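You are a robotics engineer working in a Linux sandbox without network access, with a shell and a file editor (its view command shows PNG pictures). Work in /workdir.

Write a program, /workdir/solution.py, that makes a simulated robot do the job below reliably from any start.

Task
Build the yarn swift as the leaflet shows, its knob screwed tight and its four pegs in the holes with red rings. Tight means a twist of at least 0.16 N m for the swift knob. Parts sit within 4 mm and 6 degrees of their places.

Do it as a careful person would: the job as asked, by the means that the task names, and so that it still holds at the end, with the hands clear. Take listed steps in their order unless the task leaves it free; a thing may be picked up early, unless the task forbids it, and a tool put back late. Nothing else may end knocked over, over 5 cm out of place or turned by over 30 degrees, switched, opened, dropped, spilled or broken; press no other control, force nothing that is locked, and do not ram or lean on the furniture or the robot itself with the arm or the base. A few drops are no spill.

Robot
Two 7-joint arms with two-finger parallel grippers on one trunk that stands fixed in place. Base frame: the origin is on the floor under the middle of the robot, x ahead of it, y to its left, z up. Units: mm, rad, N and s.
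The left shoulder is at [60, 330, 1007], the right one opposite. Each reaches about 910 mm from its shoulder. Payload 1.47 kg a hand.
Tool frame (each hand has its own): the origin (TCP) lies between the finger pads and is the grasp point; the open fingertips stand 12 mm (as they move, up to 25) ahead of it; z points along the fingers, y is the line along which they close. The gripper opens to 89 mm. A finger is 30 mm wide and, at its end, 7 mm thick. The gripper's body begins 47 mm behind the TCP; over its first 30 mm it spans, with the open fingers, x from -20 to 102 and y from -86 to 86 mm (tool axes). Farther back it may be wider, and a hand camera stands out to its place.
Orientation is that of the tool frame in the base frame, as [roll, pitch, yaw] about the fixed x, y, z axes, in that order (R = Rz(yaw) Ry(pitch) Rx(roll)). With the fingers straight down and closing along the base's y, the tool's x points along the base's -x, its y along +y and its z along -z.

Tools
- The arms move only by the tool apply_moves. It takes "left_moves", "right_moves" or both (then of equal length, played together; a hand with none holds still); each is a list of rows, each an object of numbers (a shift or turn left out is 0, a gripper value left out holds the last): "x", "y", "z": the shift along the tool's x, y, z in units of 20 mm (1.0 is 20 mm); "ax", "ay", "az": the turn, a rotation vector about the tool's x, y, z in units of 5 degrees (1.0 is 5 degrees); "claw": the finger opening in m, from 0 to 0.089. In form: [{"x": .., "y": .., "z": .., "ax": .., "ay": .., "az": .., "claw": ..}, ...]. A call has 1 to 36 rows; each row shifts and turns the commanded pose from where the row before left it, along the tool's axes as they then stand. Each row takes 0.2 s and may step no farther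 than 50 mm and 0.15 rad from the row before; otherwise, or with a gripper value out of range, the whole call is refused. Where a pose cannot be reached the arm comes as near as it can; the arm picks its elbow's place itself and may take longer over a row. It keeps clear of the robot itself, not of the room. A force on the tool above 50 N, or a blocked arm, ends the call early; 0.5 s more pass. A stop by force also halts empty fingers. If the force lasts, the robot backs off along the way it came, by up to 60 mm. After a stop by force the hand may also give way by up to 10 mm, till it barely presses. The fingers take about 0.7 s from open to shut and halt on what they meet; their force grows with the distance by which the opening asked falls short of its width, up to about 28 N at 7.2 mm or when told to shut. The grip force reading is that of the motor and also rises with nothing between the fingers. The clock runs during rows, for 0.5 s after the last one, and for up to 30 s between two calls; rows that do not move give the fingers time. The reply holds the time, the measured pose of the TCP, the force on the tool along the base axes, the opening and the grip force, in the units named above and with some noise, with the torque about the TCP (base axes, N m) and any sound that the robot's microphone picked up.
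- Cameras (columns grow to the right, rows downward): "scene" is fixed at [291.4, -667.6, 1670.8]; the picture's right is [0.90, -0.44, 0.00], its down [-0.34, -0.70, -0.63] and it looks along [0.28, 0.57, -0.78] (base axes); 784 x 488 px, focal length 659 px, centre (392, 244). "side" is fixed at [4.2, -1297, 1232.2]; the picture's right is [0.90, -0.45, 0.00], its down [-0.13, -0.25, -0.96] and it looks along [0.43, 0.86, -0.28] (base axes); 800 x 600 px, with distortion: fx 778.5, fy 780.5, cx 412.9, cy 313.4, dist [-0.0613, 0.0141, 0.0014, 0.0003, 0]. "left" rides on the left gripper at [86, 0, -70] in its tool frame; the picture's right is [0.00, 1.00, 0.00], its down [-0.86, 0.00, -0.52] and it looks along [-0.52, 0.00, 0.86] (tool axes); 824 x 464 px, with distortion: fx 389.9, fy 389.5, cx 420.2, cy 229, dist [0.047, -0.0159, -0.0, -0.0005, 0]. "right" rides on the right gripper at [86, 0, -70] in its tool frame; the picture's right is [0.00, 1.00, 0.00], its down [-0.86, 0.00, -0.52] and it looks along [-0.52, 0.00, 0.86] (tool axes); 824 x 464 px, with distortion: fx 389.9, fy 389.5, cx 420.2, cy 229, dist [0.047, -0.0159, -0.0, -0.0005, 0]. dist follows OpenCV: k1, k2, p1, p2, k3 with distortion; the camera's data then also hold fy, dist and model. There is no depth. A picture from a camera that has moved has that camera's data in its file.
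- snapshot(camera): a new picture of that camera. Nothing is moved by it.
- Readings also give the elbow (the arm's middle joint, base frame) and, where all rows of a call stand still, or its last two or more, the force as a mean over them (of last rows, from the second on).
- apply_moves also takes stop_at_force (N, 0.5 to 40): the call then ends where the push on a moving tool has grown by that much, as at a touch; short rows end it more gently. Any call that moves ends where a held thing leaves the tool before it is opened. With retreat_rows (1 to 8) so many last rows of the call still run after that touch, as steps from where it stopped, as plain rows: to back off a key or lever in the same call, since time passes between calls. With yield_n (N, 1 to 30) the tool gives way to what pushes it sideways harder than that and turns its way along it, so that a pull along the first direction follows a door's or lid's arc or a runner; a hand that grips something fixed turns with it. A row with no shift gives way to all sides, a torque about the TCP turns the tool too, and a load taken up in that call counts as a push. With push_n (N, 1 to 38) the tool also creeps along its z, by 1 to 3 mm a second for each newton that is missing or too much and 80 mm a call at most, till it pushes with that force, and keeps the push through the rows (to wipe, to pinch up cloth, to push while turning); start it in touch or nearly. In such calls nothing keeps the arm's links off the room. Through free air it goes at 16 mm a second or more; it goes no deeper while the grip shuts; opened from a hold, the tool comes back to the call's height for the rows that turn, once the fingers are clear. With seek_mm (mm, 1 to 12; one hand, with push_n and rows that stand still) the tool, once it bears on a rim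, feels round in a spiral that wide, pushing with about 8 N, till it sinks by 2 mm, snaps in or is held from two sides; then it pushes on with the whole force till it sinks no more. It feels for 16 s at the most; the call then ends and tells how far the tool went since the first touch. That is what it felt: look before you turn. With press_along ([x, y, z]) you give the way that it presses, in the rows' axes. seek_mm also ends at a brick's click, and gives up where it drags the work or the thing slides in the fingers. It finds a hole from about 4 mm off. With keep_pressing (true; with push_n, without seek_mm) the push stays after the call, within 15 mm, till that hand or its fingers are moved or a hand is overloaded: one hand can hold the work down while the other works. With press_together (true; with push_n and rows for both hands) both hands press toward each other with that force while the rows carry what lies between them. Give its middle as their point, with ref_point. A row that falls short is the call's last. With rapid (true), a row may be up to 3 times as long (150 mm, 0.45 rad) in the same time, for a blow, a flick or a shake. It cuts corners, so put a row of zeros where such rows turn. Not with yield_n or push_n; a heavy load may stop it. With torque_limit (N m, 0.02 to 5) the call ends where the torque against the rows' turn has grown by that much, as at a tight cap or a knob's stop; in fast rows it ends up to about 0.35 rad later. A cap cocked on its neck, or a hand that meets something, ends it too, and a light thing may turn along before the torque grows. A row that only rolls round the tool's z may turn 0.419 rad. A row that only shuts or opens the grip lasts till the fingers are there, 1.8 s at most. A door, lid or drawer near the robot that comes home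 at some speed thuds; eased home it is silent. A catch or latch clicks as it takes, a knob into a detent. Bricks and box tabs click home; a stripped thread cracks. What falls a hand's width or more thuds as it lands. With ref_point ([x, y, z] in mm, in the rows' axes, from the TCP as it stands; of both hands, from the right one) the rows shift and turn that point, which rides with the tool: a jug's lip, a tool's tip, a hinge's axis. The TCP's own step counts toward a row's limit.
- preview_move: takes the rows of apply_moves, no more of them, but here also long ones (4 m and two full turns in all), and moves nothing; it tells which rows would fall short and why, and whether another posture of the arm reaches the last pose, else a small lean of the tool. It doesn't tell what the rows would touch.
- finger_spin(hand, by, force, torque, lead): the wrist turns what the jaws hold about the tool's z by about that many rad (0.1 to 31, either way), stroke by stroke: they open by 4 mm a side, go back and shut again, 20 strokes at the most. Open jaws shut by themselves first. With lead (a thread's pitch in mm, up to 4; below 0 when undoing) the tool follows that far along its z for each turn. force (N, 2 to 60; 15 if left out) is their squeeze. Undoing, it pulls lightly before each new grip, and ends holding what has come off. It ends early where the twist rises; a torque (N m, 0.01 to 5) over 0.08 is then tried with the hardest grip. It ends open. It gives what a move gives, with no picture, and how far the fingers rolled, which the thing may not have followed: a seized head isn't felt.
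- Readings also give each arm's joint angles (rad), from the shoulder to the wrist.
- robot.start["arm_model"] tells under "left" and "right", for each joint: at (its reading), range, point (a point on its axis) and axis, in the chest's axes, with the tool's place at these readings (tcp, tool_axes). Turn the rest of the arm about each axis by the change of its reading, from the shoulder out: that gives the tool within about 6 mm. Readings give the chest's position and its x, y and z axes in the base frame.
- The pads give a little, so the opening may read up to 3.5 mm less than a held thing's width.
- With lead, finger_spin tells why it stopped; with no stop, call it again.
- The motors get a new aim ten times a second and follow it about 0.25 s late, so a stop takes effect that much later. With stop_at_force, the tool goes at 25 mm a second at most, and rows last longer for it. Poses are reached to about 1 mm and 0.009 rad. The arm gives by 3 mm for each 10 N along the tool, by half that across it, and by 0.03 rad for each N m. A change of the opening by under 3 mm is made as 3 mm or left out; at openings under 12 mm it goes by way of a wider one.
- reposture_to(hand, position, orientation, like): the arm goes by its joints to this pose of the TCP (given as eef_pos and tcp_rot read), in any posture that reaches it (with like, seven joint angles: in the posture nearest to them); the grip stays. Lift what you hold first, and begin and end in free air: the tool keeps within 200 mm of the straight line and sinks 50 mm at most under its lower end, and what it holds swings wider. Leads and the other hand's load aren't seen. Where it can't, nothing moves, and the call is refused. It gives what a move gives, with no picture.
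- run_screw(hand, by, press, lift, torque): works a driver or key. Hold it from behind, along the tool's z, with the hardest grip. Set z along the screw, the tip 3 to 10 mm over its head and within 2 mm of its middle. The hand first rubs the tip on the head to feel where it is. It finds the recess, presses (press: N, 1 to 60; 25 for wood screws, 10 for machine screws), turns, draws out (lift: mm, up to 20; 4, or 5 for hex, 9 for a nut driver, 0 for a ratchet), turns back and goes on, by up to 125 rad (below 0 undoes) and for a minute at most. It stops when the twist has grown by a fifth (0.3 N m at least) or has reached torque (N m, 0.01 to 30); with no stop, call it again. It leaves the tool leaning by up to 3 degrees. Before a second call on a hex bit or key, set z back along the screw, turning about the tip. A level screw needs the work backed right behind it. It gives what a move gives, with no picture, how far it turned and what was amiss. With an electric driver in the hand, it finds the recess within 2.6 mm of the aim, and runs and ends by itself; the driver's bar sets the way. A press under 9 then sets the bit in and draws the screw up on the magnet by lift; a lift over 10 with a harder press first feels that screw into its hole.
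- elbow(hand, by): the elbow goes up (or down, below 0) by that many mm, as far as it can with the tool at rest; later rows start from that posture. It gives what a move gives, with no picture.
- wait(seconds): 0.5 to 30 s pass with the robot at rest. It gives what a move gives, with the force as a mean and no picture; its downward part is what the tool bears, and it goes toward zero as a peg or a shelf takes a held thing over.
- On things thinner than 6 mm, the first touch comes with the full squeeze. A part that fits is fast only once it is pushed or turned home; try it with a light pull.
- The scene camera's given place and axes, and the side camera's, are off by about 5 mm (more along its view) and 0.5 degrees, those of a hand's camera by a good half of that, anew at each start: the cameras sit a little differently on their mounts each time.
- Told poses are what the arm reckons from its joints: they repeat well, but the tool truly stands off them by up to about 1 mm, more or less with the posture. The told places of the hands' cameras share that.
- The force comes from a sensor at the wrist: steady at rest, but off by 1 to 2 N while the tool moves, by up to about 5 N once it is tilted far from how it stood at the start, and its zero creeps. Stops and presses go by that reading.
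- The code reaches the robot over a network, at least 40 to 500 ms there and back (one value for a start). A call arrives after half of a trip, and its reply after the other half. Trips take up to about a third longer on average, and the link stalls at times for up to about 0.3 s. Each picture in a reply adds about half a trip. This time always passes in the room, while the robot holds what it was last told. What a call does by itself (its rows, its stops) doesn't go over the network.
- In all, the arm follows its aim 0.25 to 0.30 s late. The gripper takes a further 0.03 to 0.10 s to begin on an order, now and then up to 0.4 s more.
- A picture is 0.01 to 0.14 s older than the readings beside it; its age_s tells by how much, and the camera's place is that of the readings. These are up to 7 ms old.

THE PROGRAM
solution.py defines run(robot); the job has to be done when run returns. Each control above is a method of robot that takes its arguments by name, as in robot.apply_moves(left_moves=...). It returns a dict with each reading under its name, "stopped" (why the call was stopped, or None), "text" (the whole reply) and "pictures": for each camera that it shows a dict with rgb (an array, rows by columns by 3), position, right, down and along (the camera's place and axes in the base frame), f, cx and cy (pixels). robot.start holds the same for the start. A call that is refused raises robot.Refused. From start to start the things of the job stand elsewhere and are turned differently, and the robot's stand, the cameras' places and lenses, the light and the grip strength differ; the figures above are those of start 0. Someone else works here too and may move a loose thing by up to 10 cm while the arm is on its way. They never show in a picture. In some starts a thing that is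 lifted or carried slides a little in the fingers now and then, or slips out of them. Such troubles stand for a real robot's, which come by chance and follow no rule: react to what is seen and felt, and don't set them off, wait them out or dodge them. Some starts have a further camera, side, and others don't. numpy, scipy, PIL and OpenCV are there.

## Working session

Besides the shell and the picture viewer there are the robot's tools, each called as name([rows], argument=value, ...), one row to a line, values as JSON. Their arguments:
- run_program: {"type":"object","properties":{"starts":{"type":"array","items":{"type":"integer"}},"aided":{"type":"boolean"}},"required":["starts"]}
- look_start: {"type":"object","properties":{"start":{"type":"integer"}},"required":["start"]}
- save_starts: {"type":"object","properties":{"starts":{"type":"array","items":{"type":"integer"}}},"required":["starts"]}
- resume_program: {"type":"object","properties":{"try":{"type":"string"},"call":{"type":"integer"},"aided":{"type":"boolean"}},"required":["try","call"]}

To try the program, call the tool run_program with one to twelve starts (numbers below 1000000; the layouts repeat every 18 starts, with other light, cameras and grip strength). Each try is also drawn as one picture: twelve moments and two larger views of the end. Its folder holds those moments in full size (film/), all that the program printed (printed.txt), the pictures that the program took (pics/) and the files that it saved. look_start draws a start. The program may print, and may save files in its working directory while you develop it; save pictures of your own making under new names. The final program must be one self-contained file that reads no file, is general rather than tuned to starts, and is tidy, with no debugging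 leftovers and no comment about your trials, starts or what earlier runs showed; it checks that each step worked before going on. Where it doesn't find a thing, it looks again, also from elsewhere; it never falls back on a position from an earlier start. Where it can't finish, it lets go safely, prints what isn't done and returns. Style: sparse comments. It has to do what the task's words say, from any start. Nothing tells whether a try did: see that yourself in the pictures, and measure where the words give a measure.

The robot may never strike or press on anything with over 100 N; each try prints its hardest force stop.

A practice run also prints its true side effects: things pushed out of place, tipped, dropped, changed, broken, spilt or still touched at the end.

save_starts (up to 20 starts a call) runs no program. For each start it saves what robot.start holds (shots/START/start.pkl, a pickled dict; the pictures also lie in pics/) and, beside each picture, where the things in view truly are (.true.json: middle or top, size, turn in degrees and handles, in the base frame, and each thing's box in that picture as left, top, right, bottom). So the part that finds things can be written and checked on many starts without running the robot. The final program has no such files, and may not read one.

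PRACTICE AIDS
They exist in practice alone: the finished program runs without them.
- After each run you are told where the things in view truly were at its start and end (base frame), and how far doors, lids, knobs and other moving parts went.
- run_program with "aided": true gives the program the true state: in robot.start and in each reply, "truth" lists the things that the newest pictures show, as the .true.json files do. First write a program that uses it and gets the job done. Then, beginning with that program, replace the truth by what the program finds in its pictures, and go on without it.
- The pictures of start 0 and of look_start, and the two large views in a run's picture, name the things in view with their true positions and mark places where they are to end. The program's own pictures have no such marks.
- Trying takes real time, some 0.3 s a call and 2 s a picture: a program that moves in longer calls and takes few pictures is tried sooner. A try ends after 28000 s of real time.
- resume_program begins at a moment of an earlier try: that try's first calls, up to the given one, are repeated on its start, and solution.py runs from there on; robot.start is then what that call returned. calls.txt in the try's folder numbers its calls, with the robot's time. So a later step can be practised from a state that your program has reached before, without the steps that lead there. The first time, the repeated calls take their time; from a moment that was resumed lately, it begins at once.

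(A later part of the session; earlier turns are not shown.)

```bash
cd /workdir && sed -n 1,520p solution.py
```

```text
"""Builds the yarn swift: bearing ring, lower arm, upper arm, knob, then four pegs in the red-ringed holes."""
import collections
import copy
import itertools

import cv2
import numpy as np
from scipy import ndimage
from scipy.optimize import least_squares, linear_sum_assignment
from scipy.spatial import ConvexHull
from scipy.spatial.transform import Rotation

# Sizes of the parts in mm. The swift's arms are called bars here, to tell them from the robot's.
BASE_R, BASE_H, SHOULDER_H, STUD_H, RING_H = 71.9, 30.0, 67.0, 76.0, 16.0
BAR_HALF, BAR_R, BAR_H, NOTCH_R, NOTCH_H = 165.0, 14.0, 20.0, 14.5, 10.0
HOLE_R, MARK_R, GREEN, RED, BLUE = 5.4, 11.5, 85.0, 117.0, 149.0
TENON_H, BLOCK_H = 14.0, 24.0
UP = np.array([0.0, 0.0, 1.0])


class Trouble(Exception):
    """A step went wrong; it may be tried again."""


def way(angle):
    angle = np.radians(angle)
    return np.stack([np.cos(angle), np.sin(angle), np.zeros_like(angle)], -1)


def bearing(v):
    return np.degrees(np.arctan2(v[..., 1], v[..., 0]))


def wrap(angle, period=360.0):
    return (angle + period / 2) % period - period / 2


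def apart(a, b):
    return np.hypot(a[..., 0] - b[..., 0], a[..., 1] - b[..., 1])


def unit(v):
    return v / np.linalg.norm(v, axis=-1, keepdims=True)


def at(p, z):
    return np.array([p[0], p[1], z], float)


def ramp(x, low, high):
    return np.clip((x - low) / (high - low), 0, 1)


def facing(heading, tilt=0.0, lean=0.0):
    """Tool axes: fingers down and the camera on the side of heading; tilt swings the fingers that way, lean to the left."""
    return Rotation.from_euler('ZYX', np.stack(np.broadcast_arrays(heading, -tilt, 180 + lean), -1), degrees=True).as_matrix()


def raised(poses, by):
    return poses + np.r_[0, 0, by, 0, 0, 0]


def fingertips(opening):
    """How far the fingertips stand ahead of the TCP."""
    return np.sqrt(55 ** 2 - (opening / 2 - 9) ** 2) - 30


class Frame:
    """A place and three axes."""

    def __init__(self, origin, axes=None):
        self.origin = np.array(origin, float)
        self.axes = np.eye(3) if axes is None else axes

    @classmethod
    def level(cls, origin, yaw=0.0):
        return cls(origin, Rotation.from_euler('z', yaw, degrees=True).as_matrix())

    @classmethod
    def posed(cls, pose):
        return cls(pose[:3], facing(*pose[3:]))

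    def out(self, points):
        return self.origin + np.asarray(points, float) @ self.axes.T

    def into(self, points):
        return (points - self.origin) @ self.axes

    def carry(self, frame):
        return Frame(self.out(frame.origin), self.axes @ frame.axes)

    def lifted(self, by):
        return Frame(self.out(UP * by), self.axes)

    def relative(self, frame):
        return Frame(self.into(frame.origin), self.axes.T @ frame.axes)

    @property
    def inverse(self):
        return self.relative(Frame(np.zeros(3)))

    @property
    def yaw(self):
        return bearing(self.axes[:, 0])


class Camera:
    """What is learnt about a hand's camera: how it sits on its mount, and how the table's colour looks to it."""

    def __init__(self):
        self.mount = np.zeros(6)
        self.table = None


class View:
    """A hand's picture as warmth, greenness and lightness, each relative to the table."""

    def __init__(self, picture, camera):
        self.camera = camera
        self.told = np.array(picture['position'], float), np.array([picture[k] for k in ('right', 'down', 'along')], float)
        self.lens = np.array([[picture['f'], 0, picture['cx']], [0, picture.get('fy', picture['f']), picture['cy']], [0, 0, 1.0]])
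        self.dist = np.array(picture.get('dist', [0] * 5), float)
        self.set_mount(camera.mount)
        r, g, b = cv2.split(np.log(cv2.GaussianBlur(np.asarray(picture['rgb'], np.float32), (0, 0), 0.7) + 6))
        colour = np.dstack([r - b, g - (r + b) / 2, (r + g + b) / 3])
        self.clear, self.glare = np.ones(r.shape, np.float32), ramp(np.exp(r) - 6, 244, 252)
        self.warm, self.green, self.light = cv2.split(colour - self.table_colour(colour))

    def set_mount(self, mount):
        place, axes = self.told
        self.place = place + mount[:3] @ axes
        self.axes = Rotation.from_rotvec(mount[3:], degrees=True).as_matrix() @ axes

    def table_colour(self, colour):
        """The table is the greenest large area; its colour is followed from picture to picture."""
        px = cv2.blur(colour, (7, 7))[::4, ::4].reshape(-1, 3)
        if self.camera.table is None:
            self.camera.table = np.median(px[px[:, 1] > np.percentile(px[:, 1], 70)], 0)
        for _ in range(3):
            off = px - self.camera.table
            green = px[(np.abs(off[:, 0]) < 0.15) & (off[:, 1] > -0.022) & (off[:, 1] < 0.045)]
            if len(green) > 1500:
                self.camera.table = np.median(green, 0)
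        return self.camera.table

    def behind(self, bodies):
        """The same view with these convex bodies masked out."""
        view = copy.copy(self)
        view.clear = self.clear.copy()
        for body in bodies:
            ahead = body[(body - self.place) @ self.axes[2] > 15]
            if len(ahead):
                cv2.fillConvexPoly(view.clear, cv2.convexHull(self.project(ahead).round().astype(np.int32)), 0.0)
        return view

    def unmasked(self):
        view = copy.copy(self)
        view.clear = np.ones_like(self.clear)
        return view

    def project(self, points):
        p = (points - self.place) @ self.axes.T
        x, y = (np.clip(p[..., k] / np.maximum(p[..., 2], 1e-3), -9, 9) for k in (0, 1))
        k1, k2, p1, p2, k3 = self.dist
        r2 = np.minimum(x * x + y * y, 2.0)
        k = 1 + r2 * (k1 + r2 * (k2 + r2 * k3))
        u = x * k + 2 * p1 * x * y + p2 * (r2 + 2 * x * x)
        v = y * k + 2 * p2 * x * y + p1 * (r2 + 2 * y * y)
        return np.stack([u, v], -1) * np.diag(self.lens)[:2] + self.lens[:2, 2]

    def rays(self, pixels):
        flat = cv2.undistortPoints(np.array(pixels, float).reshape(-1, 1, 2), self.lens, self.dist)[:, 0]
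        return unit(np.c_[flat, np.ones(len(flat))] @ self.axes)

    def on_level(self, rays, z):
        return self.place + rays * (z - self.place[2]) / rays[..., 2:]

    def grain(self, points):
        """The size of a pixel at these points."""
        return np.linalg.norm(points - self.place, axis=-1) / self.lens[0, 0]

    def sample(self, points, *images):
        """Each image at these points, and last whether the point is in clear view."""
        uv = self.project(points).astype(np.float32)
        grid = uv.reshape(-1, uv.shape[-2], 2)
        return [cv2.remap(image, grid, None, cv2.INTER_LINEAR).reshape(uv.shape[:-1]) for image in (*images, self.clear)]

    def edges(self, image, points, outward, reach):
        """Rays to where the image falls most steeply going outward near each point; which have such a fall; which are in view."""
        pixel = self.grain(points)[:, None]
        extent = reach / np.median(pixel) + 2
        steps = np.arange(-extent, extent + 0.1, 0.5)
        values, clear = self.sample(points[:, None] + (steps * pixel)[..., None] * outward[:, None], image)
        fall = -7 * ndimage.gaussian_filter1d(values, 1.5, axis=1, order=1, mode='nearest')
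        fall[ndimage.minimum_filter1d(clear, 9, axis=1) < 0.99] = 0
        rows, k = np.arange(len(points)), 3 + np.argmax(fall[:, 3:-3], 1)
        before, peak, after = fall[rows, k - 1], fall[rows, k], fall[rows, k + 1]
        good = (peak > 0.2) & (peak >= before) & (peak >= after) & (before * after > 0)
        shift = steps[k] + (before - after) / np.minimum(before - 2 * peak + after, -1e-9) / 4
        return unit(points + np.where(good, shift, 0)[:, None] * pixel * outward - self.place), good, clear.min(1) > 0.99

    def mix(self, warm, green, light):
        return warm * self.warm + green * self.green + light * self.light

    def walnut(self):
        return ramp(self.warm, 0.14, 0.28) * ramp(0.1 * self.warm - self.green, 0.11, 0.15)

    def beech(self):
        return np.maximum(ramp(self.warm, 0.3, 0.42), self.glare) * ramp(0.1 * self.warm - self.green, 0.15, 0.11)

    def grey(self):
        return ramp(np.abs(self.warm - 0.03), 0.25, 0.15) * ramp(-self.green, 0.04, 0.08) * ramp(-self.green, 0.22, 0.17)

    def white(self):
        return self.grey() * ramp(self.light, -0.05, 0.2)

    def black(self):
        return self.grey() * ramp(self.light, 0.1, -0.1)

    def thing(self):
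        return np.max([self.walnut(), self.beech(), self.grey()], 0)

    def bare(self):
        return ramp(np.abs(self.warm), 0.25, 0.15) * ramp(np.abs(self.green - 0.01), 0.075, 0.045)


# Mixes of warmth, greenness and lightness in which a material stands out from what lies round it.
WALNUT, BEECH, WHITE, BLACK, SHADE = (0.7, -3, -0.3), (1, -1, 0.4), (-1, -3, 1), (-1, -3, -1), (0, 0, -1)
PAINT = {GREEN: (-0.6, 2, 0), RED: (0, -2, 0), BLUE: (-0.7, 0, 0)}
# How freely a fit may shift (mm) and turn (degrees) a part, along and about its own axes.
FIXED = 1e-3
STANDING = (20, 20, FIXED, FIXED, FIXED, FIXED)
LYING = (20, 20, 0.1, FIXED, FIXED, 10)
NUDGED = (2, 2, 2, FIXED, FIXED, FIXED)
SEATED = (0.5, 0.5, 0.5, 0.3, 0.3, 1)
FREE = (20, 20, 20, 15, 10, 10)


def lathe(*profile):
    """Points on a round body, from its radii and heights."""
    return np.vstack([radius * way(np.arange(0, 360, 10.0)) + UP * z for radius, z in profile])


def block(start, end, low, high):
    return np.array(list(itertools.product(np.linspace(start, end, 9), (-BAR_R, BAR_R), (low, high))))


# An outline is a colour, points, and at each point the outward and the tangent direction.
def rim(colour, radius, z, x=0.0, count=24):
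    spokes = way(np.arange(count) * 360 / count)
    return colour, [x, 0, z] + radius * spokes, spokes, np.cross(UP, spokes)


def silhouette(colour, bodies, eye, count):
    """The outline of these convex bodies together, as seen from the eye."""
    edges, cones = [], []
    for body in bodies:
        hull = ConvexHull(np.vstack([eye, body]))
        touching = (hull.simplices == 0).any(1)
        edges.append(hull.points[np.sort(hull.simplices[touching])[:, 1:]])
        cones.append(hull.equations[touching])
    start, end = np.vstack(edges).transpose(1, 0, 2)
    spans = np.linalg.norm(np.cross(unit(start - eye), unit(end - eye)), axis=1)
    stations = np.linspace(0, spans.sum(), 2 * count + 1)[1::2]
    share, k = np.modf(np.interp(stations, np.r_[0, np.cumsum(spans)], np.arange(len(spans) + 1)))
    k = k.astype(int)
    points, outward = start[k] + share[:, None] * (end - start)[k], np.vstack(cones)[k, :3]
    free = np.all([((points + outward) @ cone[:, :3].T + cone[:, 3]).max(1) > 0.5 for cone in cones], 0)
    return colour, points[free], outward[free], unit(end - start)[k[free]]


class Kind:
    """A sort of part: its convex bodies, the circles on its upper and under side, and its height on the swift and while loose."""

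    def __init__(self, name, colour, material, shown, marks=(), undermarks=(), seat=0.0, stand=0.0, hidden=()):
        self.name, self.colour, self.material, self.seat, self.stand = name, colour, material, seat, stand
        self.shown, self.marks, self.undermarks, self.bodies = shown, marks, undermarks, [*hidden, *shown]
        self.points = np.vstack(self.bodies)
        self.length, self.width, self.height = np.ptp(self.points, axis=0)
        self.long = self.length > 2 * self.width
        self.upright, self.lay, self.turns = self, Frame(np.zeros(3)), np.arange(0.0, 360, 180 if self.long else 10)
        self.doubt = 0.0

    @property
    def slack(self):
        return STANDING if len(self.turns) > 2 else LYING

    def shape(self, eye):
        def rise(mark):
            return unit(eye - mark[1].mean(0))[2]
        if np.all((eye > self.points.min(0) - 1) & (eye < self.points.max(0) + 1)):
            return []
        marks = [mark for mark in self.marks if rise(mark) > 0.3] + [mark for mark in self.undermarks if rise(mark) < -0.3]
        return [silhouette(self.colour, self.shown, eye, 20 + 60 * len(self.shown)), *marks]


class Fallen(Kind):
    """A part that is turned over. Lay is the upright part's frame in this one's; it looks the same again after each period."""

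    def __init__(self, kind, roll, pitch, period=360):
        axes = Rotation.from_euler('xy', [roll, pitch], degrees=True).as_matrix()
        points = kind.points @ axes.T
        lay = Frame(-at((points.min(0) + points.max(0)) / 2, points[:, 2].min()), axes)
        super().__init__(kind.name, kind.colour, kind.material, [lay.out(body) for body in kind.bodies])
        self.upright, self.lay, self.turns = kind, lay, np.arange(0.0, 360, period)
        # A small round part looks much the same in every lay, so a fallen one has to match better than an upright one.
        self.doubt = 0.0 if self.long else 0.08

    def shape(self, eye):
        return [(colour, self.lay.out(points), outward @ self.lay.axes.T, tangent @ self.lay.axes.T)
                for colour, points, outward, tangent in self.upright.shape(self.lay.into(eye))]


class Part:
    def __init__(self, kind, frame):
        self.kind, self.frame = kind, frame

    @property
    def middle(self):
        return self.frame.out(UP * self.kind.height / 2)

    def bodies(self, grow=0.0):
        return [self.frame.out(body + grow * np.sign(np.round(body - body.mean(0), 3))) for body in self.kind.bodies]

    def on(self, frame):
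        return Part(self.kind, frame.carry(self.frame))

    def contains(self, point):
        half = np.array([self.kind.length, self.kind.width, self.kind.height]) / 2
        return np.all(np.abs((point - self.middle) @ self.frame.axes) < half - 2)


def bar(name, low, high):
    bodies = [block(-BAR_HALF, -NOTCH_R, 0, BAR_H), block(-NOTCH_R, NOTCH_R, low, high), block(NOTCH_R, BAR_HALF, 0, BAR_H)]
    paint = [rim(PAINT[r], MARK_R, BAR_H, side * r) for r in PAINT for side in (-1, 1)]
    return Kind(name, BEECH, View.beech, bodies, [rim(SHADE, HOLE_R, high), *paint], [rim(SHADE, HOLE_R, low)], BASE_H + RING_H)


BASE = Kind('base', WALNUT, None,
            [lathe((71.3, 3), (BASE_R, 16.5), (50, BASE_H)), lathe((5, BASE_H), (5, SHOULDER_H), (3, STUD_H))])
RING = Kind('bearing ring', WHITE, View.white, [lathe((20.5, 0), (21, 0.5), (21, 15.5), (20.5, RING_H))],
            *([rim(SHADE, 5.3, z), rim(WHITE, 20.8, z, count=48)] for z in (RING_H, 0.0)), BASE_H)
LOWER, UPPER = bar('lower arm', 0, NOTCH_H), bar('upper arm', NOTCH_H, BAR_H)
KNOB = Kind('knob', BLACK, View.black, [lathe((9, 0), (15, 5), (15, 18))], [rim(SHADE, 3, 18.0)], [rim(SHADE, 3, 0.0)], SHOULDER_H)
PEG = Kind('peg', WALNUT, View.walnut,
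           [lathe((8, TENON_H), (8, 50), (8, 86), (6, 90)), lathe((6, 90), (9.5, 97), (9.5, 101), (5, 106))],
           seat=LOWER.seat + BAR_H - TENON_H, stand=BLOCK_H - TENON_H, hidden=[lathe((4.3, 0), (5, 1), (5, TENON_H))])
STEPS = (RING, LOWER, UPPER, KNOB, PEG, PEG, PEG, PEG)
LAYS = {LOWER: [LOWER, Fallen(LOWER, 90, 0), Fallen(LOWER, 180, 0)],
        UPPER: [UPPER, Fallen(UPPER, 90, 0), Fallen(UPPER, 180, 0)],
        RING: [RING, Fallen(RING, 0, 60), Fallen(RING, 0, 90, 180)],
        KNOB: [KNOB, Fallen(KNOB, 0, 90), Fallen(KNOB, 0, 180, 10)],
        PEG: [Fallen(PEG, 0, 90)]}


def fit(views, shape, frame, slack, reach):
    """Moves a frame till the outlines lie on edges in the views. Also gives how many points are met and in view."""
    stiffness = np.diag(1 / np.r_[slack[:3], np.radians(slack[3:])] ** 2)
    moved, met, visible = np.zeros(6), 0, 0
    for span in (reach, reach / 2, 1.0, 1.0):
        rows, visible = [], 0
        for view in views:
            for colour, points, outward, tangent in shape(frame.into(view.place)):
                world = frame.out(points)
                if len(points) and view.sample(world)[0].any():
                    rays, good, clear = view.edges(view.mix(*colour), world, outward @ frame.axes.T, span)
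                    normals = unit(np.cross(rays, tangent @ frame.axes.T))
                    rows.append(np.c_[points, normals, normals @ view.place, 0.1 + 0.4 * view.grain(world)][good])
                    visible += np.sum(clear | good)
        rows = np.vstack(rows + [np.zeros((0, 8))])
        if len(rows) < 8:
            return frame, 0, visible
        points, normals, level, grain = rows[:, :3], rows[:, 3:6], rows[:, 6], rows[:, 7]
        for tolerance in np.geomspace(span + 0.1, 0.1, 6):
            miss = np.sum(frame.out(points) * normals, 1) - level
            weight = 1 / (grain ** 2 + (miss * grain / (grain + tolerance)) ** 2)
            slope = np.c_[normals @ frame.axes, np.cross(points, normals @ frame.axes)]
            step = -np.linalg.solve(slope.T * weight @ slope + stiffness, slope.T * weight @ miss + stiffness @ moved)
            moved += step
            frame = frame.carry(Frame(step[:3], Rotation.from_rotvec(step[3:]).as_matrix()))
        met = np.sum(np.abs(miss) < 2 * grain)
    return frame, met, visible


def agreement(views, shape, frame):
    """For each view, how many points of the outlines lie on edges, and how many are in view."""
    return [fit([view], shape, frame, NUDGED, 2)[1:] for view in views]


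def matches(views, guesses, slack=None, reach=8.0, least=0.5, overall=0.0):
    """The parts near these guesses, best first. One view must show the least share of the outlines, all the overall share."""
    found = []
    for guess in guesses:
        kind = guess.kind
        frame, met, visible = fit(views, kind.shape, guess.frame, slack or kind.slack, reach)
        if met >= (overall + kind.doubt) * (visible + kind.length / 4) and frame.axes[2] @ guess.frame.axes[2] > 0.9:
            if any(shown > least * (count + 15) for shown, count in agreement(views, kind.shape, frame)):
                found.append((met - (0.3 + kind.doubt) * visible, Part(kind, frame)))
    return [part for _, part in sorted(found, key=lambda match: -match[0])]


def locate(views, kind, guesses, slack=None, reach=8.0, least=0.5):
    """The frame of the best match, if there is one."""
    return next((part.frame for part in matches(views, [Part(kind, guess) for guess in guesses], slack, reach, least)), None)


def peg_shows(views, peg):
    """Whether the views show walnut along most of this peg's length."""
    axis = peg.frame.carry(peg.kind.lay).out(np.outer(np.linspace(25, 100, 16), UP))
    wood, seen = sum(np.sum(view.sample(axis, view.walnut() * view.clear), 1) for view in views)
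    return wood > 0.7 * (seen + 1)


def stands_at(view, kind, frame):
    """Whether the view agrees with the part being just here. A bar that is shifted along itself differs only in its marks."""
    shapes = (kind.shape, lambda eye: kind.shape(eye)[1:])
    return all(met > 0.35 * visible - 5 for shape in shapes for met, visible in agreement([view], shape, frame))


def blobs(mask):
    """Middle and radius, in pixels, of each roundish patch."""
    found = []
    for outline in cv2.findContours(mask.astype(np.uint8), cv2.RETR_EXTERNAL, cv2.CHAIN_APPROX_NONE)[0]:
        hull = cv2.convexHull(outline)
        if len(hull) > 5:
            middle, axes, _ = cv2.fitEllipse(hull)
            if min(axes) > max(7, 0.45 * max(axes)) and cv2.contourArea(hull) > 0.65 * axes[0] * axes[1]:
                found.append((np.array(middle), max(axes) / 2))
    return found


def bar_ends(view):
    """Where the green, red and blue ring of each bar end in view lie; their spacing tells how far off they are."""
    seen = view.clear > 0
    greens = blobs(seen & (view.mix(*PAINT[GREEN]) > 0.2))
    blues = blobs(seen & (view.warm < -0.2) & (view.green < -0.06) & (view.light > -0.7))
    ends = []
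    for (red, size), (green, a), (blue, b) in itertools.product(blobs(seen & (view.green < -0.25)), greens, blues):
        gap, off = np.linalg.norm(blue - green), np.linalg.norm((green + blue) / 2 - red)
        if 2.5 < gap / size < 7 and off < 0.12 * gap and max(a, b, size) < 1.6 * min(a, b, size):
            rays = view.rays([green, red, blue])
            if rays[:, 2].max() < -0.4:
                slopes = rays / -rays[:, 2:]
                ends.append(view.place + slopes * (BLUE - GREEN) / apart(slopes[0], slopes[2]))
    return ends


def spot_bars(views, z):
    """The bars that lie level with their undersides at this height, the most often seen first."""
    top, groups = z + BAR_H, []
    for view in views:
        for end in bar_ends(view):
            if abs(end[1, 2] - top) < 0.07 * (view.place[2] - top):
                green, red, blue = view.on_level(end - view.place, top)
                axis = unit(blue - green)
                same = [g for g in groups if apart(g[0][0] - RED * g[0][1], red - RED * axis) < 20 and abs(g[0][1] @ axis) > 0.97]
                if not same:
                    groups.append([])
                (same or groups)[-1].append((red, axis))
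    bars = []
    for group in sorted(groups, key=len, reverse=True):
        reds, axes = map(np.array, zip(*group))
        ahead = axes @ axes[0] > 0
        red = np.median(reds[ahead], 0)
        axis = unit(np.median(axes, 0) if ahead.all() else red - np.median(reds[~ahead], 0))
        bars.append(Frame.level(at(red - RED * axis, z), bearing(axis)))
    return bars


def ring_rays(view, bar):
    """For each coloured ring that the view shows well, its place along the bar and the ray to it in the camera's axes."""
    guesses = {x: bar.out([x, 0, BAR_H]) for r in PAINT for x in (r, -r)}
    for end, side in itertools.product(bar_ends(view), (1, -1)):
        if apart(end[1], guesses[side * RED]) < 40:
            guesses.update(zip((side * r for r in PAINT), end))
    for x, guess in guesses.items():
        frame, met, _ = fit([view], lambda eye: [rim(PAINT[abs(x)], MARK_R, 0.0, count=40)], Frame(guess), STANDING, 5)
        if met > 30:
            yield x, *view.axes @ unit(frame.origin - view.place)


def calibrate(views, z):
    """Sets the cameras' mounts so that all views agree on the bars near this height. Gives their height, if enough is seen."""
    cameras, bars = list(dict.fromkeys(view.camera for view in views)), spot_bars(views, z)[:2]
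    rings = [(view, k, np.array(list(ring_rays(view, bar)))) for view in views for k, bar in enumerate(bars)]
    seen = [(view, k, rows[:, :1], rows[:, 1:]) for view, k, rows in rings if len(rows) > 1]
    if any(sum(view.camera is camera for view, *_ in seen) < 3 for camera in cameras):
        return None
    n = 6 * len(cameras)

    def misses(q):
        mounts, poses = q[:n].reshape(-1, 6), q[n + 1:].reshape(-1, 3)
        out = [(mounts / [6, 6, 6, 1, 1, 1]).ravel()]
        for view, k, along, rays in seen:
            view.set_mount(mounts[cameras.index(view.camera)])
            points = at(poses[k], q[n] + BAR_H) + along * way(poses[k, 2])
            out.append(np.cross(points - view.place, rays @ view.axes).ravel())
        return np.concatenate(out)
    q = np.concatenate([*(c.mount for c in cameras), [z], *([*b.origin[:2], b.yaw] for b in bars)])
    for scale in (3.0, 0.6):
        q = least_squares(misses, q, loss='cauchy', f_scale=scale, max_nfev=25).x
    for camera, mount in zip(cameras, q[:n].reshape(-1, 6)):
        camera.mount = mount
    for view in views:
        view.set_mount(view.camera.mount)
    return q[n]


class Grid:
    """A square raster on the table."""

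    def __init__(self, low, high, step):
        self.low, self.step = np.array(low[:2], float), step
        x, y = (np.arange(low[k], high[k], step, dtype=np.float32) for k in (0, 1))
        self.points = np.dstack([*np.meshgrid(x, y, indexing='ij'), np.zeros((len(x), len(y)), np.float32)])

    def cells(self, points):
        return np.clip(np.round((points[..., :2] - self.low) / self.step), 0, np.array(self.points.shape[:2]) - 1).astype(np.int32)

    def read(self, values, points):
```

View /workdir/runs/052_start125/film.png

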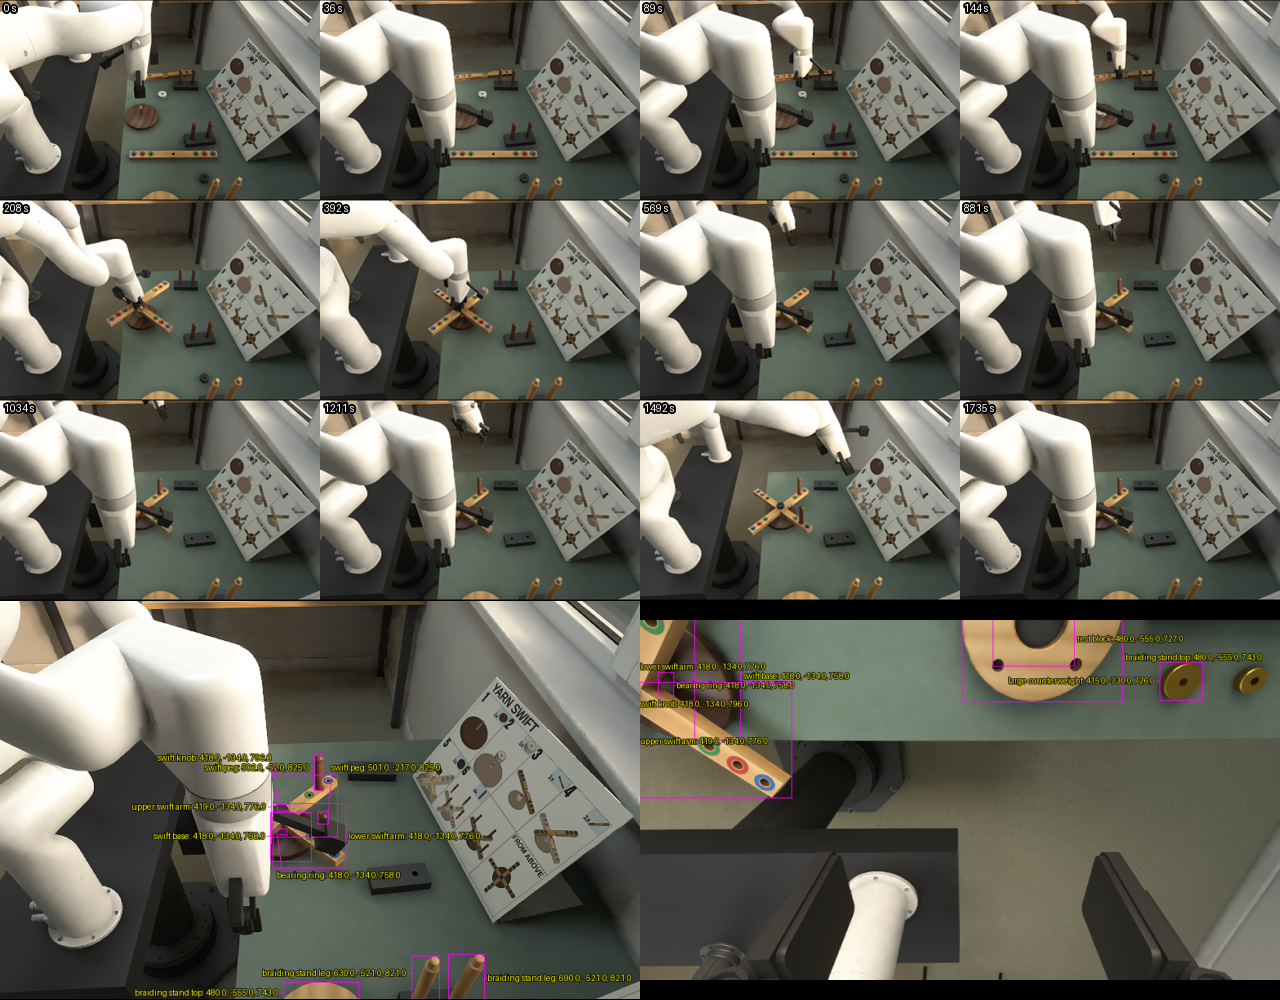

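```bash
cd /workdir && sed -n 520,960p solution.py
```

```text
    def read(self, values, points):
        return values[tuple(np.moveaxis(self.cells(points), -1, 0))]

    def cover(self, body):
        mask = np.zeros(self.points.shape[:2], np.uint8)
        return cv2.fillConvexPoly(mask, cv2.convexHull(self.cells(body)[:, ::-1].copy()), 1) > 0

    def widen(self, values, radius):
        size = 2 * round(radius / self.step) + 1
        return cv2.dilate(values.astype(np.float32), cv2.getStructuringElement(cv2.MORPH_ELLIPSE, (size, size)))

    def mean(self, values, radius, hollow=0.0):
        """Mean over a disc or an annulus round each cell."""
        n = int(radius / self.step)
        r = np.hypot(*np.mgrid[-n:n + 1, -n:n + 1]) * self.step
        kernel = ((r <= radius) & (r >= hollow)).astype(np.float32)
        return cv2.filter2D(values.astype(np.float32), -1, kernel / kernel.sum())

    def consensus(self, views, colours, heights):
        """For each colour, how much of it the views see above each cell at these heights; last, how many views see there."""
        total = 0
        for view in views:
            images = [colour(view) * view.clear for colour in colours]
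            seen = np.mean([view.sample(self.points + UP * z, *images) for z in heights], 0)
            total = total + seen * ramp(-unit(self.points + UP * heights[0] - view.place)[..., 2], 0.45, 0.7)
        return [*(total[:-1] / np.maximum(total[-1], 0.3)), total[-1]]

    def stretches(self, views, kind, z):
        """Middle, heading and pitch of the two stretches most like this long part in colour and size, by a random search."""
        layers = [self.consensus(views, (kind.material,), [z + height]) for height in np.arange(0, 120, 2 * self.step)]
        volume = ndimage.gaussian_filter(np.array([share * ramp(count, 0.5, 2) for share, count in layers]), (0.5, 1, 1))
        along, aside, beyond = np.linspace(-0.47, 0.47, 16) * kind.length, kind.width / 2 + 14, kind.length / 2 + 14
        probes = np.array([(x, y) for y in (0, -aside, aside) for x in along] + [(-beyond, 0), (beyond, 0)])
        weights = np.r_[np.full(16, 1 / 16), np.full(32, -0.7 / 32), -0.15, -0.15]
        random, found = np.random.default_rng(0), []
        while len(found) < 2 and volume.max() > 0:
            layer, i, j = random.choice(np.argwhere(volume > 0.7 * volume.max()), 12000).T
            middles = self.points[i, j] + np.outer(z + 2 * self.step * layer, UP)
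            tries = np.c_[middles, random.uniform([0, -20], [180, 20], (len(middles), 2))]
            for spread in (16, 10, 6, 4, 2, 0):
                points = tries[:, None, :3] + probes @ facing(tries[:, 3], tries[:, 4]).transpose(0, 2, 1)[:, :2]
                where = [(points[..., 2] - z) / (2 * self.step), *np.moveaxis(points[..., :2] - self.low, -1, 0) / self.step]
                best = np.argsort(-ndimage.map_coordinates(volume, where, order=1) @ weights)[:100]
                tries = np.repeat(tries[best], 30, 0) + random.normal(0, spread, (3000, 5)) * [1, 1, 0.5, *[100 / kind.length] * 2]
                tries[:, 4] = tries[:, 4].clip(-40, 40)
            found.append((tries[0, :3], *tries[0, 3:]))
            volume[:, self.widen(self.cover(points[best[0]]), 40) > 0] = 0
        return found

    def peaks(self, score, least, spacing):
        top = (score > least) & (score == ndimage.maximum_filter(score, int(2 * spacing / self.step)))
        found = []
        for point in self.points[top][np.argsort(-score[top])].astype(float):
            if all(apart(point, other) > spacing for other in found):
                found.append(point)
        return found

    def discs(self, views, colour, radius, z):
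        share, bare, count = self.consensus(views, (colour, View.bare), [z])
        around = self.mean(share + 0.3 * (1 - bare) * (count > 0.3), radius + 16, radius + 8)
        return self.peaks(self.mean(share, radius - 2, 0.4 * radius) - around, 0.35, radius)

    def rods(self, views, colour, heights):
        share, count = self.consensus(views, (colour,), heights)
        return self.peaks((self.mean(share, 5) - self.mean(share, 26, 18)) * (count > 1.2), 0.4, 22)


def finger_bodies(opening):
    """Boxes round the fingers and their links, in the tool frame."""
    boxes, half, tip = ((2, -30, 12), (-22, -60, 20), (-46, -66, 42)), opening / 2, fingertips(opening)
    return [np.array(list(itertools.product((-18, 18), (side * (half - 2), side * (half + thick)), (tip + front, tip + back))))
            for side in (-1, 1) for front, back, thick in boxes]


def hand_points(opening):
    """Points on the underside of the fingers, the camera and the wrist, in the tool frame."""
    profile = ((0, fingertips(opening)), (7, fingertips(opening)), (14, 0), (27, -20), (41, -34))
    fingers = [(x, side * (opening / 2 + y), z) for x in (-15, 0, 15) for side in (-1, 1) for y, z in profile]
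    body = list(itertools.product(np.linspace(-20, 102, 8), np.linspace(-45, 45, 6), [-47]))
    return np.vstack([fingers, body, lathe((40, -75), (60, -80))[::2]])


def nearest_on(course, point):
    """The frame on this course that lies nearest to the point."""
    options = []
    for a, b in zip(course, course[1:]):
        line = b.origin - a.origin
        share = np.clip((point - a.origin) @ line / max(line @ line, 1e-9), 0, 1)
        turn = Rotation.from_matrix(a.axes.T @ b.axes).as_rotvec()
        options.append(Frame(a.origin + share * line, a.axes @ Rotation.from_rotvec(share * turn).as_matrix()))
    return min(options, key=lambda frame: np.linalg.norm(frame.origin - point))


class Hand:
    """One arm. A pose is the TCP's x, y, z, then heading, tilt and lean in degrees. A held part is given in the tool frame."""

    def __init__(self, robot, side):
        self.robot, self.side, self.sign = robot, side, 1 if side == 'left' else -1
        self.reply, self.camera, self.held = robot.start, Camera(), None
        self.shoulder = robot.start['chest position'] + np.array([60, 330 * self.sign, 0]) @ np.array(robot.start['chest axes'])
        self.aim = self.tool

    def read(self, name):
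        return np.array(self.reply[f'{self.side}_{name}'], float)

    @property
    def tool(self):
        return Frame(self.read('eef_pos'), Rotation.from_euler('xyz', self.read('tcp_rot')).as_matrix())

    @property
    def opening(self):
        return float(self.read('opening'))

    @property
    def force(self):
        return self.read('mean force' if self.side + '_mean force' in self.reply else 'contact_force')

    @property
    def load(self):
        """Where the held part is."""
        return self.tool.carry(self.held.frame)

    @property
    def pose(self):
        """The aim as a pose, its heading counted the way the wrist stands now."""
        return self.pose_of(self.aim, self.sign * np.degrees(self.read('joint angles')[6]))

    def pose_of(self, frame, wrist=0.0):
        """The frame, or a stack of frames, as poses."""
        axes, ahead = frame.axes, self.azimuth(frame.origin) + wrist
        tilt, lean = np.degrees([np.arcsin(axes[..., 2, 0]), np.arctan2(-axes[..., 2, 1], -axes[..., 2, 2])])
        return np.concatenate([frame.origin, np.stack([ahead + wrap(bearing(axes[..., 0]) - ahead), tilt, lean], -1)], -1)

    def azimuth(self, point):
        return bearing(point[..., :3] - self.shoulder)

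    def spare(self, poses):
        """How much farther the arm could stretch at these poses."""
        fingers, line = facing(*poses.T[3:])[..., 2], poses[:, :3] - self.shoulder
        return 649 - np.hypot(np.sum(line * fingers, 1) - 247, np.linalg.norm(np.cross(line, fingers), axis=1) - 76)

    def within_reach(self, poses):
        """The poses, drawn toward the shoulder where they lie too far out."""
        for _ in range(3):
            poses[:, :3] -= way(self.azimuth(poses)) * np.maximum(2 - self.spare(poses), 0)[:, None]
        return poses

    def send(self, frames, claw=None, **options):
        """Moves through the frames, one row each. Tells whether the move was cut short."""
        for first in range(0, len(frames), 36):
            course = [self.aim, *frames[first:first + 36]]
            rows = []
            for a, b in zip(course, course[1:]):
                step = a.relative(b)
                turn = Rotation.from_matrix(step.axes).as_rotvec(degrees=True)
                rows.append(dict(zip(('x', 'y', 'z', 'ax', 'ay', 'az'), np.r_[step.origin / 20, turn / 5].tolist())))
            if claw is not None:
                rows[0]['claw'] = claw / 1000
            self.reply = self.robot.apply_moves(**{self.side + '_moves': rows}, **options)
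            if self.reply['stopped'] or 'push_n' in options or 'out of reach' in self.reply['text']:
                self.aim = nearest_on(course, self.tool.origin) if 'on the row' in self.reply['text'] else self.tool
                return True
            self.aim = course[-1]
        return False

    def move(self, *poses, **options):
        frames, last = [], self.pose
        for pose in poses:
            change = np.asarray(pose, float) - last
            count = int(max(1, np.ceil(np.linalg.norm(change[:3]) / 40), np.ceil(np.linalg.norm(change[3:]) / 8)))
            frames += map(Frame.posed, self.within_reach(np.linspace(last, last + change, count + 1)[1:]))
            last = last + change
        return self.send(frames, **options)

    def shift(self, by, step=15.0, **options):
        """Moves straight and comes to rest."""
        count = int(max(1, np.ceil(np.linalg.norm(by) / step)))
        frames = [Frame(p, self.aim.axes) for p in np.linspace(self.aim.origin, self.aim.origin + by, count + 1)[1:]]
        return self.send(frames + frames[-1:] * 2, **options)

    def settle(self, goal, point=np.zeros(3)):
        """Goes to a frame close by, and makes up for what the readings say this point of the tool is still off."""
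        pose = self.pose_of(goal)
        stopped = self.move(pose, pose, pose)
        goal = self.aim
        for _ in range(2):
            shift = goal.out(point) - self.tool.out(point)
            turn = Rotation.from_matrix(goal.axes @ self.tool.axes.T).as_rotvec(degrees=True)
            shift, turn = shift * (np.abs(shift) > [0.6, 0.6, 1.5]), turn * (np.abs(turn) > [0.6, 0.6, 0.35])
            if stopped or not (shift.any() or turn.any()):
                break
            axes = Rotation.from_rotvec(-turn, degrees=True).as_matrix() @ goal.axes
            self.aim = Frame(goal.out(point) - shift - axes @ point, axes)
            stopped = self.move(pose, pose, pose)

    def sink(self, depth, limit, step=2.0, up=UP):
        """Goes down this far unless something bears the tool, and tells if so. A stop that does not recur was noise."""
        end, stops = self.aim.origin @ up - depth, [np.inf]
        while self.shift(up * (end - self.aim.origin @ up), step, stop_at_force=limit):
            stops.append(self.tool.origin @ up)
            if stops[-1] > stops[-2] - 0.7 or 'as much as was asked' not in str(self.reply['stopped']):
                return True
        return False

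    def press(self, force, **options):
        self.send([self.aim] * 3, push_n=force, press_along=(-self.aim.axes[2]).tolist(), **options)

    def spin(self, **options):
        self.reply = self.robot.finger_spin(hand=self.side, **options)
        self.aim = self.tool

    def swing(self, pose):
        """Goes through free air by the joints, to a posture with the elbow up, if there is a way."""
        frame = Frame.posed(self.within_reach(np.array([pose], float))[0])
        ahead, heading = self.sign * np.radians([self.azimuth(frame.origin), pose[3]])
        posture = [-ahead, 0, 0, 2, 0, 1, heading - ahead]
        try:
            self.reply = self.robot.reposture_to(hand=self.side, position=frame.origin.tolist(), like=posture,
                                                 orientation=Rotation.from_matrix(frame.axes).as_euler('xyz').tolist())
        except self.robot.Refused:
            return
        self.aim = self.tool if self.reply['stopped'] else frame

    def grip(self, width):
        self.send([self.aim], claw=width)

    def rest(self):
        self.reply = self.robot.wait(seconds=0.5)

    def view(self, picture):
        return View(picture, self.camera).behind(map(self.tool.out, finger_bodies(self.opening)))

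    def look(self):
        self.rest()
        return self.view(self.robot.snapshot(camera=self.side)['pictures'][self.side])


GAP = 7.0
MARGINS = {0: 60, 4: 16, 8: 6, 12: 3, 18: 1.5, 28: 0.7}


def holds(kind):
    """The tool's frames on a part: high up on a standing peg, else with the fingertips just above its underside."""
    if kind is PEG:
        return [Frame(UP * (kind.height - 30), facing(0, tilt)) for tilt in (0, 10, 20, 30)]
    fallen = kind is not kind.upright
    tilts = (-22,) if fallen and not kind.long else (0,) if fallen or kind is KNOB else (0, 10, 20, -10)
    offsets = (-23,) if kind.upright is PEG else (-37, -50, -65, -100, 37, 50, 100) if kind.long else (0,)
    found = []
    for heading, tilt, offset in itertools.product((0, 180) if fallen and kind.long else (0,), tilts, offsets):
        axes = facing(heading, tilt)
        pad = np.array([offset, 0, 3 - (fingertips(kind.width) - 15) * axes[2, 2] + 15 * abs(axes[2, 0])])
        found.append(Frame(pad - 15 * axes[:, 2], axes))
    return found


class Bench:
    """What stands where on the table. Built parts are given in the swift's frame; tried lists the present step's grasps."""

    def __init__(self):
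        self.grid = Grid((180, -760), (1060, 600), 4.0)
        self.fine, self.coarse = (Grid((260, -720), (900, 560), step) for step in (3.0, 5.0))
        self.z = self.swift = self.clutter = None
        self.loose, self.built, self.tried = [], [Part(BASE, Frame(np.zeros(3)))], []

    @property
    def parts(self):
        return self.loose + [part.on(self.swift) for part in self.built]

    @property
    def next(self):
        """The kind of part that goes on next, if any."""
        return (*STEPS, None)[len(self.built) - 1]

    def count(self, kind):
        return sum(part.kind is kind for part in self.built)

    def missing(self, kind):
        return STEPS.count(kind) - sum(part.kind.upright is kind for part in self.loose + self.built)

    def seats(self):
        """Where on the swift the next part may go."""
        kind, last = self.next, self.built[-1].frame.yaw
        if kind is not PEG:
            return [Frame.level(UP * kind.seat, yaw) for yaw in ((0, 90) if kind is LOWER else (last + 90,))]
        holes = [Frame.level(at(RED * way(angle), PEG.seat), angle) for angle in (0.0, 90.0, 180.0, 270.0)]
        return [hole for hole in holes if all(apart(hole.origin, part.frame.origin) > 20 for part in self.built)]

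    def sits(self, views, kind, seat):
        """Whether the views show the part in its seat; the knob counts anywhere on the stud."""
        frame = self.swift.carry(seat)
        if kind is PEG:
            return peg_shows(views, Part(PEG, frame))
        found, play = locate(views, kind, [frame], SEATED, 7, 0.4), 10 if kind is KNOB else 4.5
        return found is not None and apart(found.origin, frame.origin) < 4 and abs(frame.into(found.origin)[2]) < play

    def follow_swift(self, views, arm=None):
        """Finds the swift anew: by its base, or by a bar, if possible the one that points along arm. Tells if it did."""
        bars = [part for part in self.built if part.kind.long]
        kind = LOWER if bars else BASE
        arm = arm if len(bars) == 2 and arm is not None else bars[0].frame.yaw if bars else 0.0

        def guesses():
            if self.swift:
                yield from (self.swift.carry(Frame.level(UP * kind.seat, arm + 90 * k)) for k in range(max(1, len(bars))))
            if bars:
                yield from spot_bars(views, self.z + kind.seat)
            else:
                yield from (Frame(at(p, self.z)) for p in self.grid.discs(views, View.walnut, BASE_R, self.z + 25))
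        for guess in guesses():
            frame = locate(views, kind, [guess])
            if frame:
                yaw = self.swift.yaw if self.swift else 0.0
                turn = wrap(frame.yaw - yaw - arm, 180 / len(bars)) if bars else 0.0
                self.swift = Frame.level(at(frame.origin, self.z), yaw + turn)
                return True
        return False

    def take_stock(self, views):
        """Finds what is on the swift, the loose parts and whatever else is in the way. Tells whether all parts are found."""
        self.built, self.loose = [part for part in self.built if part.kind is not PEG], []
        if self.next is LOWER:
            for bar in spot_bars(views, self.z + LOWER.seat)[:1]:
                self.swift = Frame.level(self.swift.origin, bar.yaw)
        self.built += [Part(self.next, seat) for seat in self.seats() if self.sits(views, self.next, seat)]
        for kind in filter(self.missing, LAYS):
            self.note(views, matches(views, self.upright(views, kind), overall=0.62))
        bars, wood = (BEECH,), (BEECH, WALNUT)
        searches = ((RING, self.tipped, ()), (LOWER, self.lying, bars), (UPPER, self.lying, bars), (PEG, self.tipped, wood),
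                    (PEG, self.lying, wood), (KNOB, self.resting, bars), (KNOB, self.perched, ()))
        for kind, guess, masked in searches:
            if self.missing(kind):
                bodies = [body for part in self.parts if part.kind.colour in masked for body in part.bodies(2)]
                rest = [view.behind(bodies) for view in views]
                self.note(rest, matches(rest, guess(rest, kind), None if kind is KNOB else FREE, 10, overall=0.45))
        self.map_clutter(views)
        return not any(map(self.missing, STEPS))

    def note(self, views, found):
        """Adds the missing parts among these matches, each as level unless it clearly leans."""
        for part in found:
            kind, frame = part.kind, part.frame
            known = any(other.kind.material is kind.material and other.contains(part.middle) for other in self.parts)
            if self.missing(kind.upright) and not known and (kind.upright is not PEG or peg_shows(views, part)):
                level, met, _ = fit(views, kind.shape, Frame.level(at(part.middle, self.z + kind.stand), frame.yaw), kind.slack, 4)
                self.loose.append(Part(kind, level) if met > 0.8 * fit(views, kind.shape, frame, NUDGED, 2)[1] else part)

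    def upright(self, views, kind):
        """Guesses at parts of this kind that stand the right way up."""
        if kind.long:
            return [Part(either, bar) for bar in spot_bars(views, self.z) for either in filter(self.missing, (LOWER, UPPER))]
        if kind is PEG:
            rods = self.fine.rods(views, PEG.material, self.z + np.linspace(45, 105, 4))
            return [Part(PEG, Frame(at(p, self.z + PEG.stand))) for p in rods[:8]]
        return [Part(kind, Frame(p)) for p in self.spots(views, kind, 0)]

    def spots(self, views, kind, height):
        """Where a small round part shows with its underside this high above the table."""
        return [at(p, self.z + height) for p in self.fine.discs(views, kind.material, kind.width / 2, self.z + height + 10)[:6]]

    def resting(self, views, kind, height=0.0):
        """Guesses at a small round part on any of its sides."""
        return [Part(lay, Frame.level(p, turn))
                for p in self.spots(views, kind, height) for lay in LAYS[kind] for turn in range(0, 360 // len(lay.turns), 45)]

    def perched(self, views, kind):
        """Guesses at a small round part that has landed on the base or the cross."""
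        return [guess for height in (BASE_H, LOWER.seat + BAR_H) for guess in self.resting(views, kind, height)
                if 10 < apart(guess.middle, self.swift.origin) < BAR_HALF]

    def tipped(self, views, kind):
        """Guesses at a ring or a peg that may lean."""
        if kind is PEG:
            guesses = self.upright(views, kind)
            middles = [guess.middle for guess in guesses]
        else:
            guesses = self.resting(views, kind)
            middles = [p + UP * 10 for height in (12, 30, 65) for p in self.spots(views, kind, height)]
        leaning = [Frame(p, facing(turn, 22, 180)).lifted(-kind.height / 2) for p in middles for turn in range(0, 360, 60)]
        return guesses + [Part(kind, frame) for frame in leaning]

    def lying(self, views, kind):
        """Guesses at a long part that lies in any way: the best rough matches, shifted along themselves."""
        guesses = []
        for middle, heading, pitch in self.coarse.stretches(views, LAYS[kind][-1], self.z):
            lines = [Frame(middle, facing(heading, pitch, 180 + roll)) for roll in (0, -30, 30)]
            lines.append(Frame.level(at(middle, self.z + 11), heading))
            guesses += [Part(lay, line.carry(Frame.level(-UP * lay.height / 2, turn)))
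                        for line in lines for lay in LAYS[kind] for turn in ((0,) if lay is kind else (0, 180))]
        guesses = [Part(part.kind, part.frame.carry(Frame([share * part.kind.length, 0, 0])))
                   for part in matches(views, guesses, FREE, 10, 0.3)[:4] for share in np.linspace(-0.12, 0.12, 5)]
        return guesses + (self.upright(views, kind) if kind.long else [])

    def map_clutter(self, views):
        """Heights of the things that are no parts: low where the table is covered, tall for rods, and the leaflet's slope."""
        views = [view.behind(body for part in self.parts for body in part.bodies(2)) for view in views]
        bare, thing, count = self.grid.consensus(views, (View.bare, View.thing), [self.z])
        covered = (bare < 0.4) & (count > 0.3)
        low = ndimage.binary_opening(covered & (thing > 0.4), np.ones((3, 3)))
        wood, count = self.grid.consensus(views, (View.beech,), self.z + np.linspace(80, 160, 5))
        depth, along, _ = np.moveaxis(self.leaflet(covered).into(self.grid.points), -1, 0)
        slope = np.clip(1.4 * (depth + 10), 0, 275) * (np.abs(along) < 230)
        self.clutter = np.maximum(low * np.where((wood > 0.5) & (count > 0.8), 200, 35), slope)

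    def leaflet(self, covered):
        """The leaflet's foot: a long straight edge beyond the swift, with bare table before it."""
        window, options = Grid((-120, -240), (121, 241), self.grid.step).points, []
        x, y, _ = np.moveaxis(self.grid.points - self.swift.origin, -1, 0)
        beyond = (x > 0) & (np.abs(y) < 400)
        for yaw in np.arange(-24.0, 25, 2):
            depth, along, _ = np.moveaxis(Frame.level(np.zeros(3), yaw).into(window), -1, 0)
            kernel = np.sign(depth) * (np.abs(depth) < 24) * (np.abs(along) < 210)
            score = cv2.filter2D(covered.astype(np.float32), -1, kernel) * beyond
            options.append((score.max(), yaw, *self.grid.points.reshape(-1, 3)[score.argmax()]))
        _, yaw, *foot = max(options)
        return Frame.level(foot, yaw)

    def floor(self, *without):
        """The height of whatever is topmost in each cell."""
        top = self.z + self.clutter
        for part, placed in zip(self.loose + self.built, self.parts):
            for body in placed.bodies() if part not in without else ():
                top = np.where(self.grid.cover(body), np.maximum(top, body[:, 2].max()), top)
        return top

    def turned(self, by):
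        """The bench as it would be with the cross turned."""
        bench = copy.copy(self)
        bench.swift = Frame.level(self.swift.origin, self.swift.yaw + by)
        return bench

    def arms(self):
        return [self.swift.carry(Frame.level(np.zeros(3), turn)) for turn in (0, 90, 180, 270)]

    def gap(self, obstacles):
        """How near the four arms of the whole cross come to these cells."""
        room = ndimage.distance_transform_edt(~obstacles) * self.grid.step
        return min(self.grid.read(room, arm.out(LOWER.points[LOWER.points[:, 0] > 70])).min() for arm in self.arms())

    def lack(self, floor, poses, points):
        """How much higher the tool must be at each pose for each of these points of it to clear the floor."""
```

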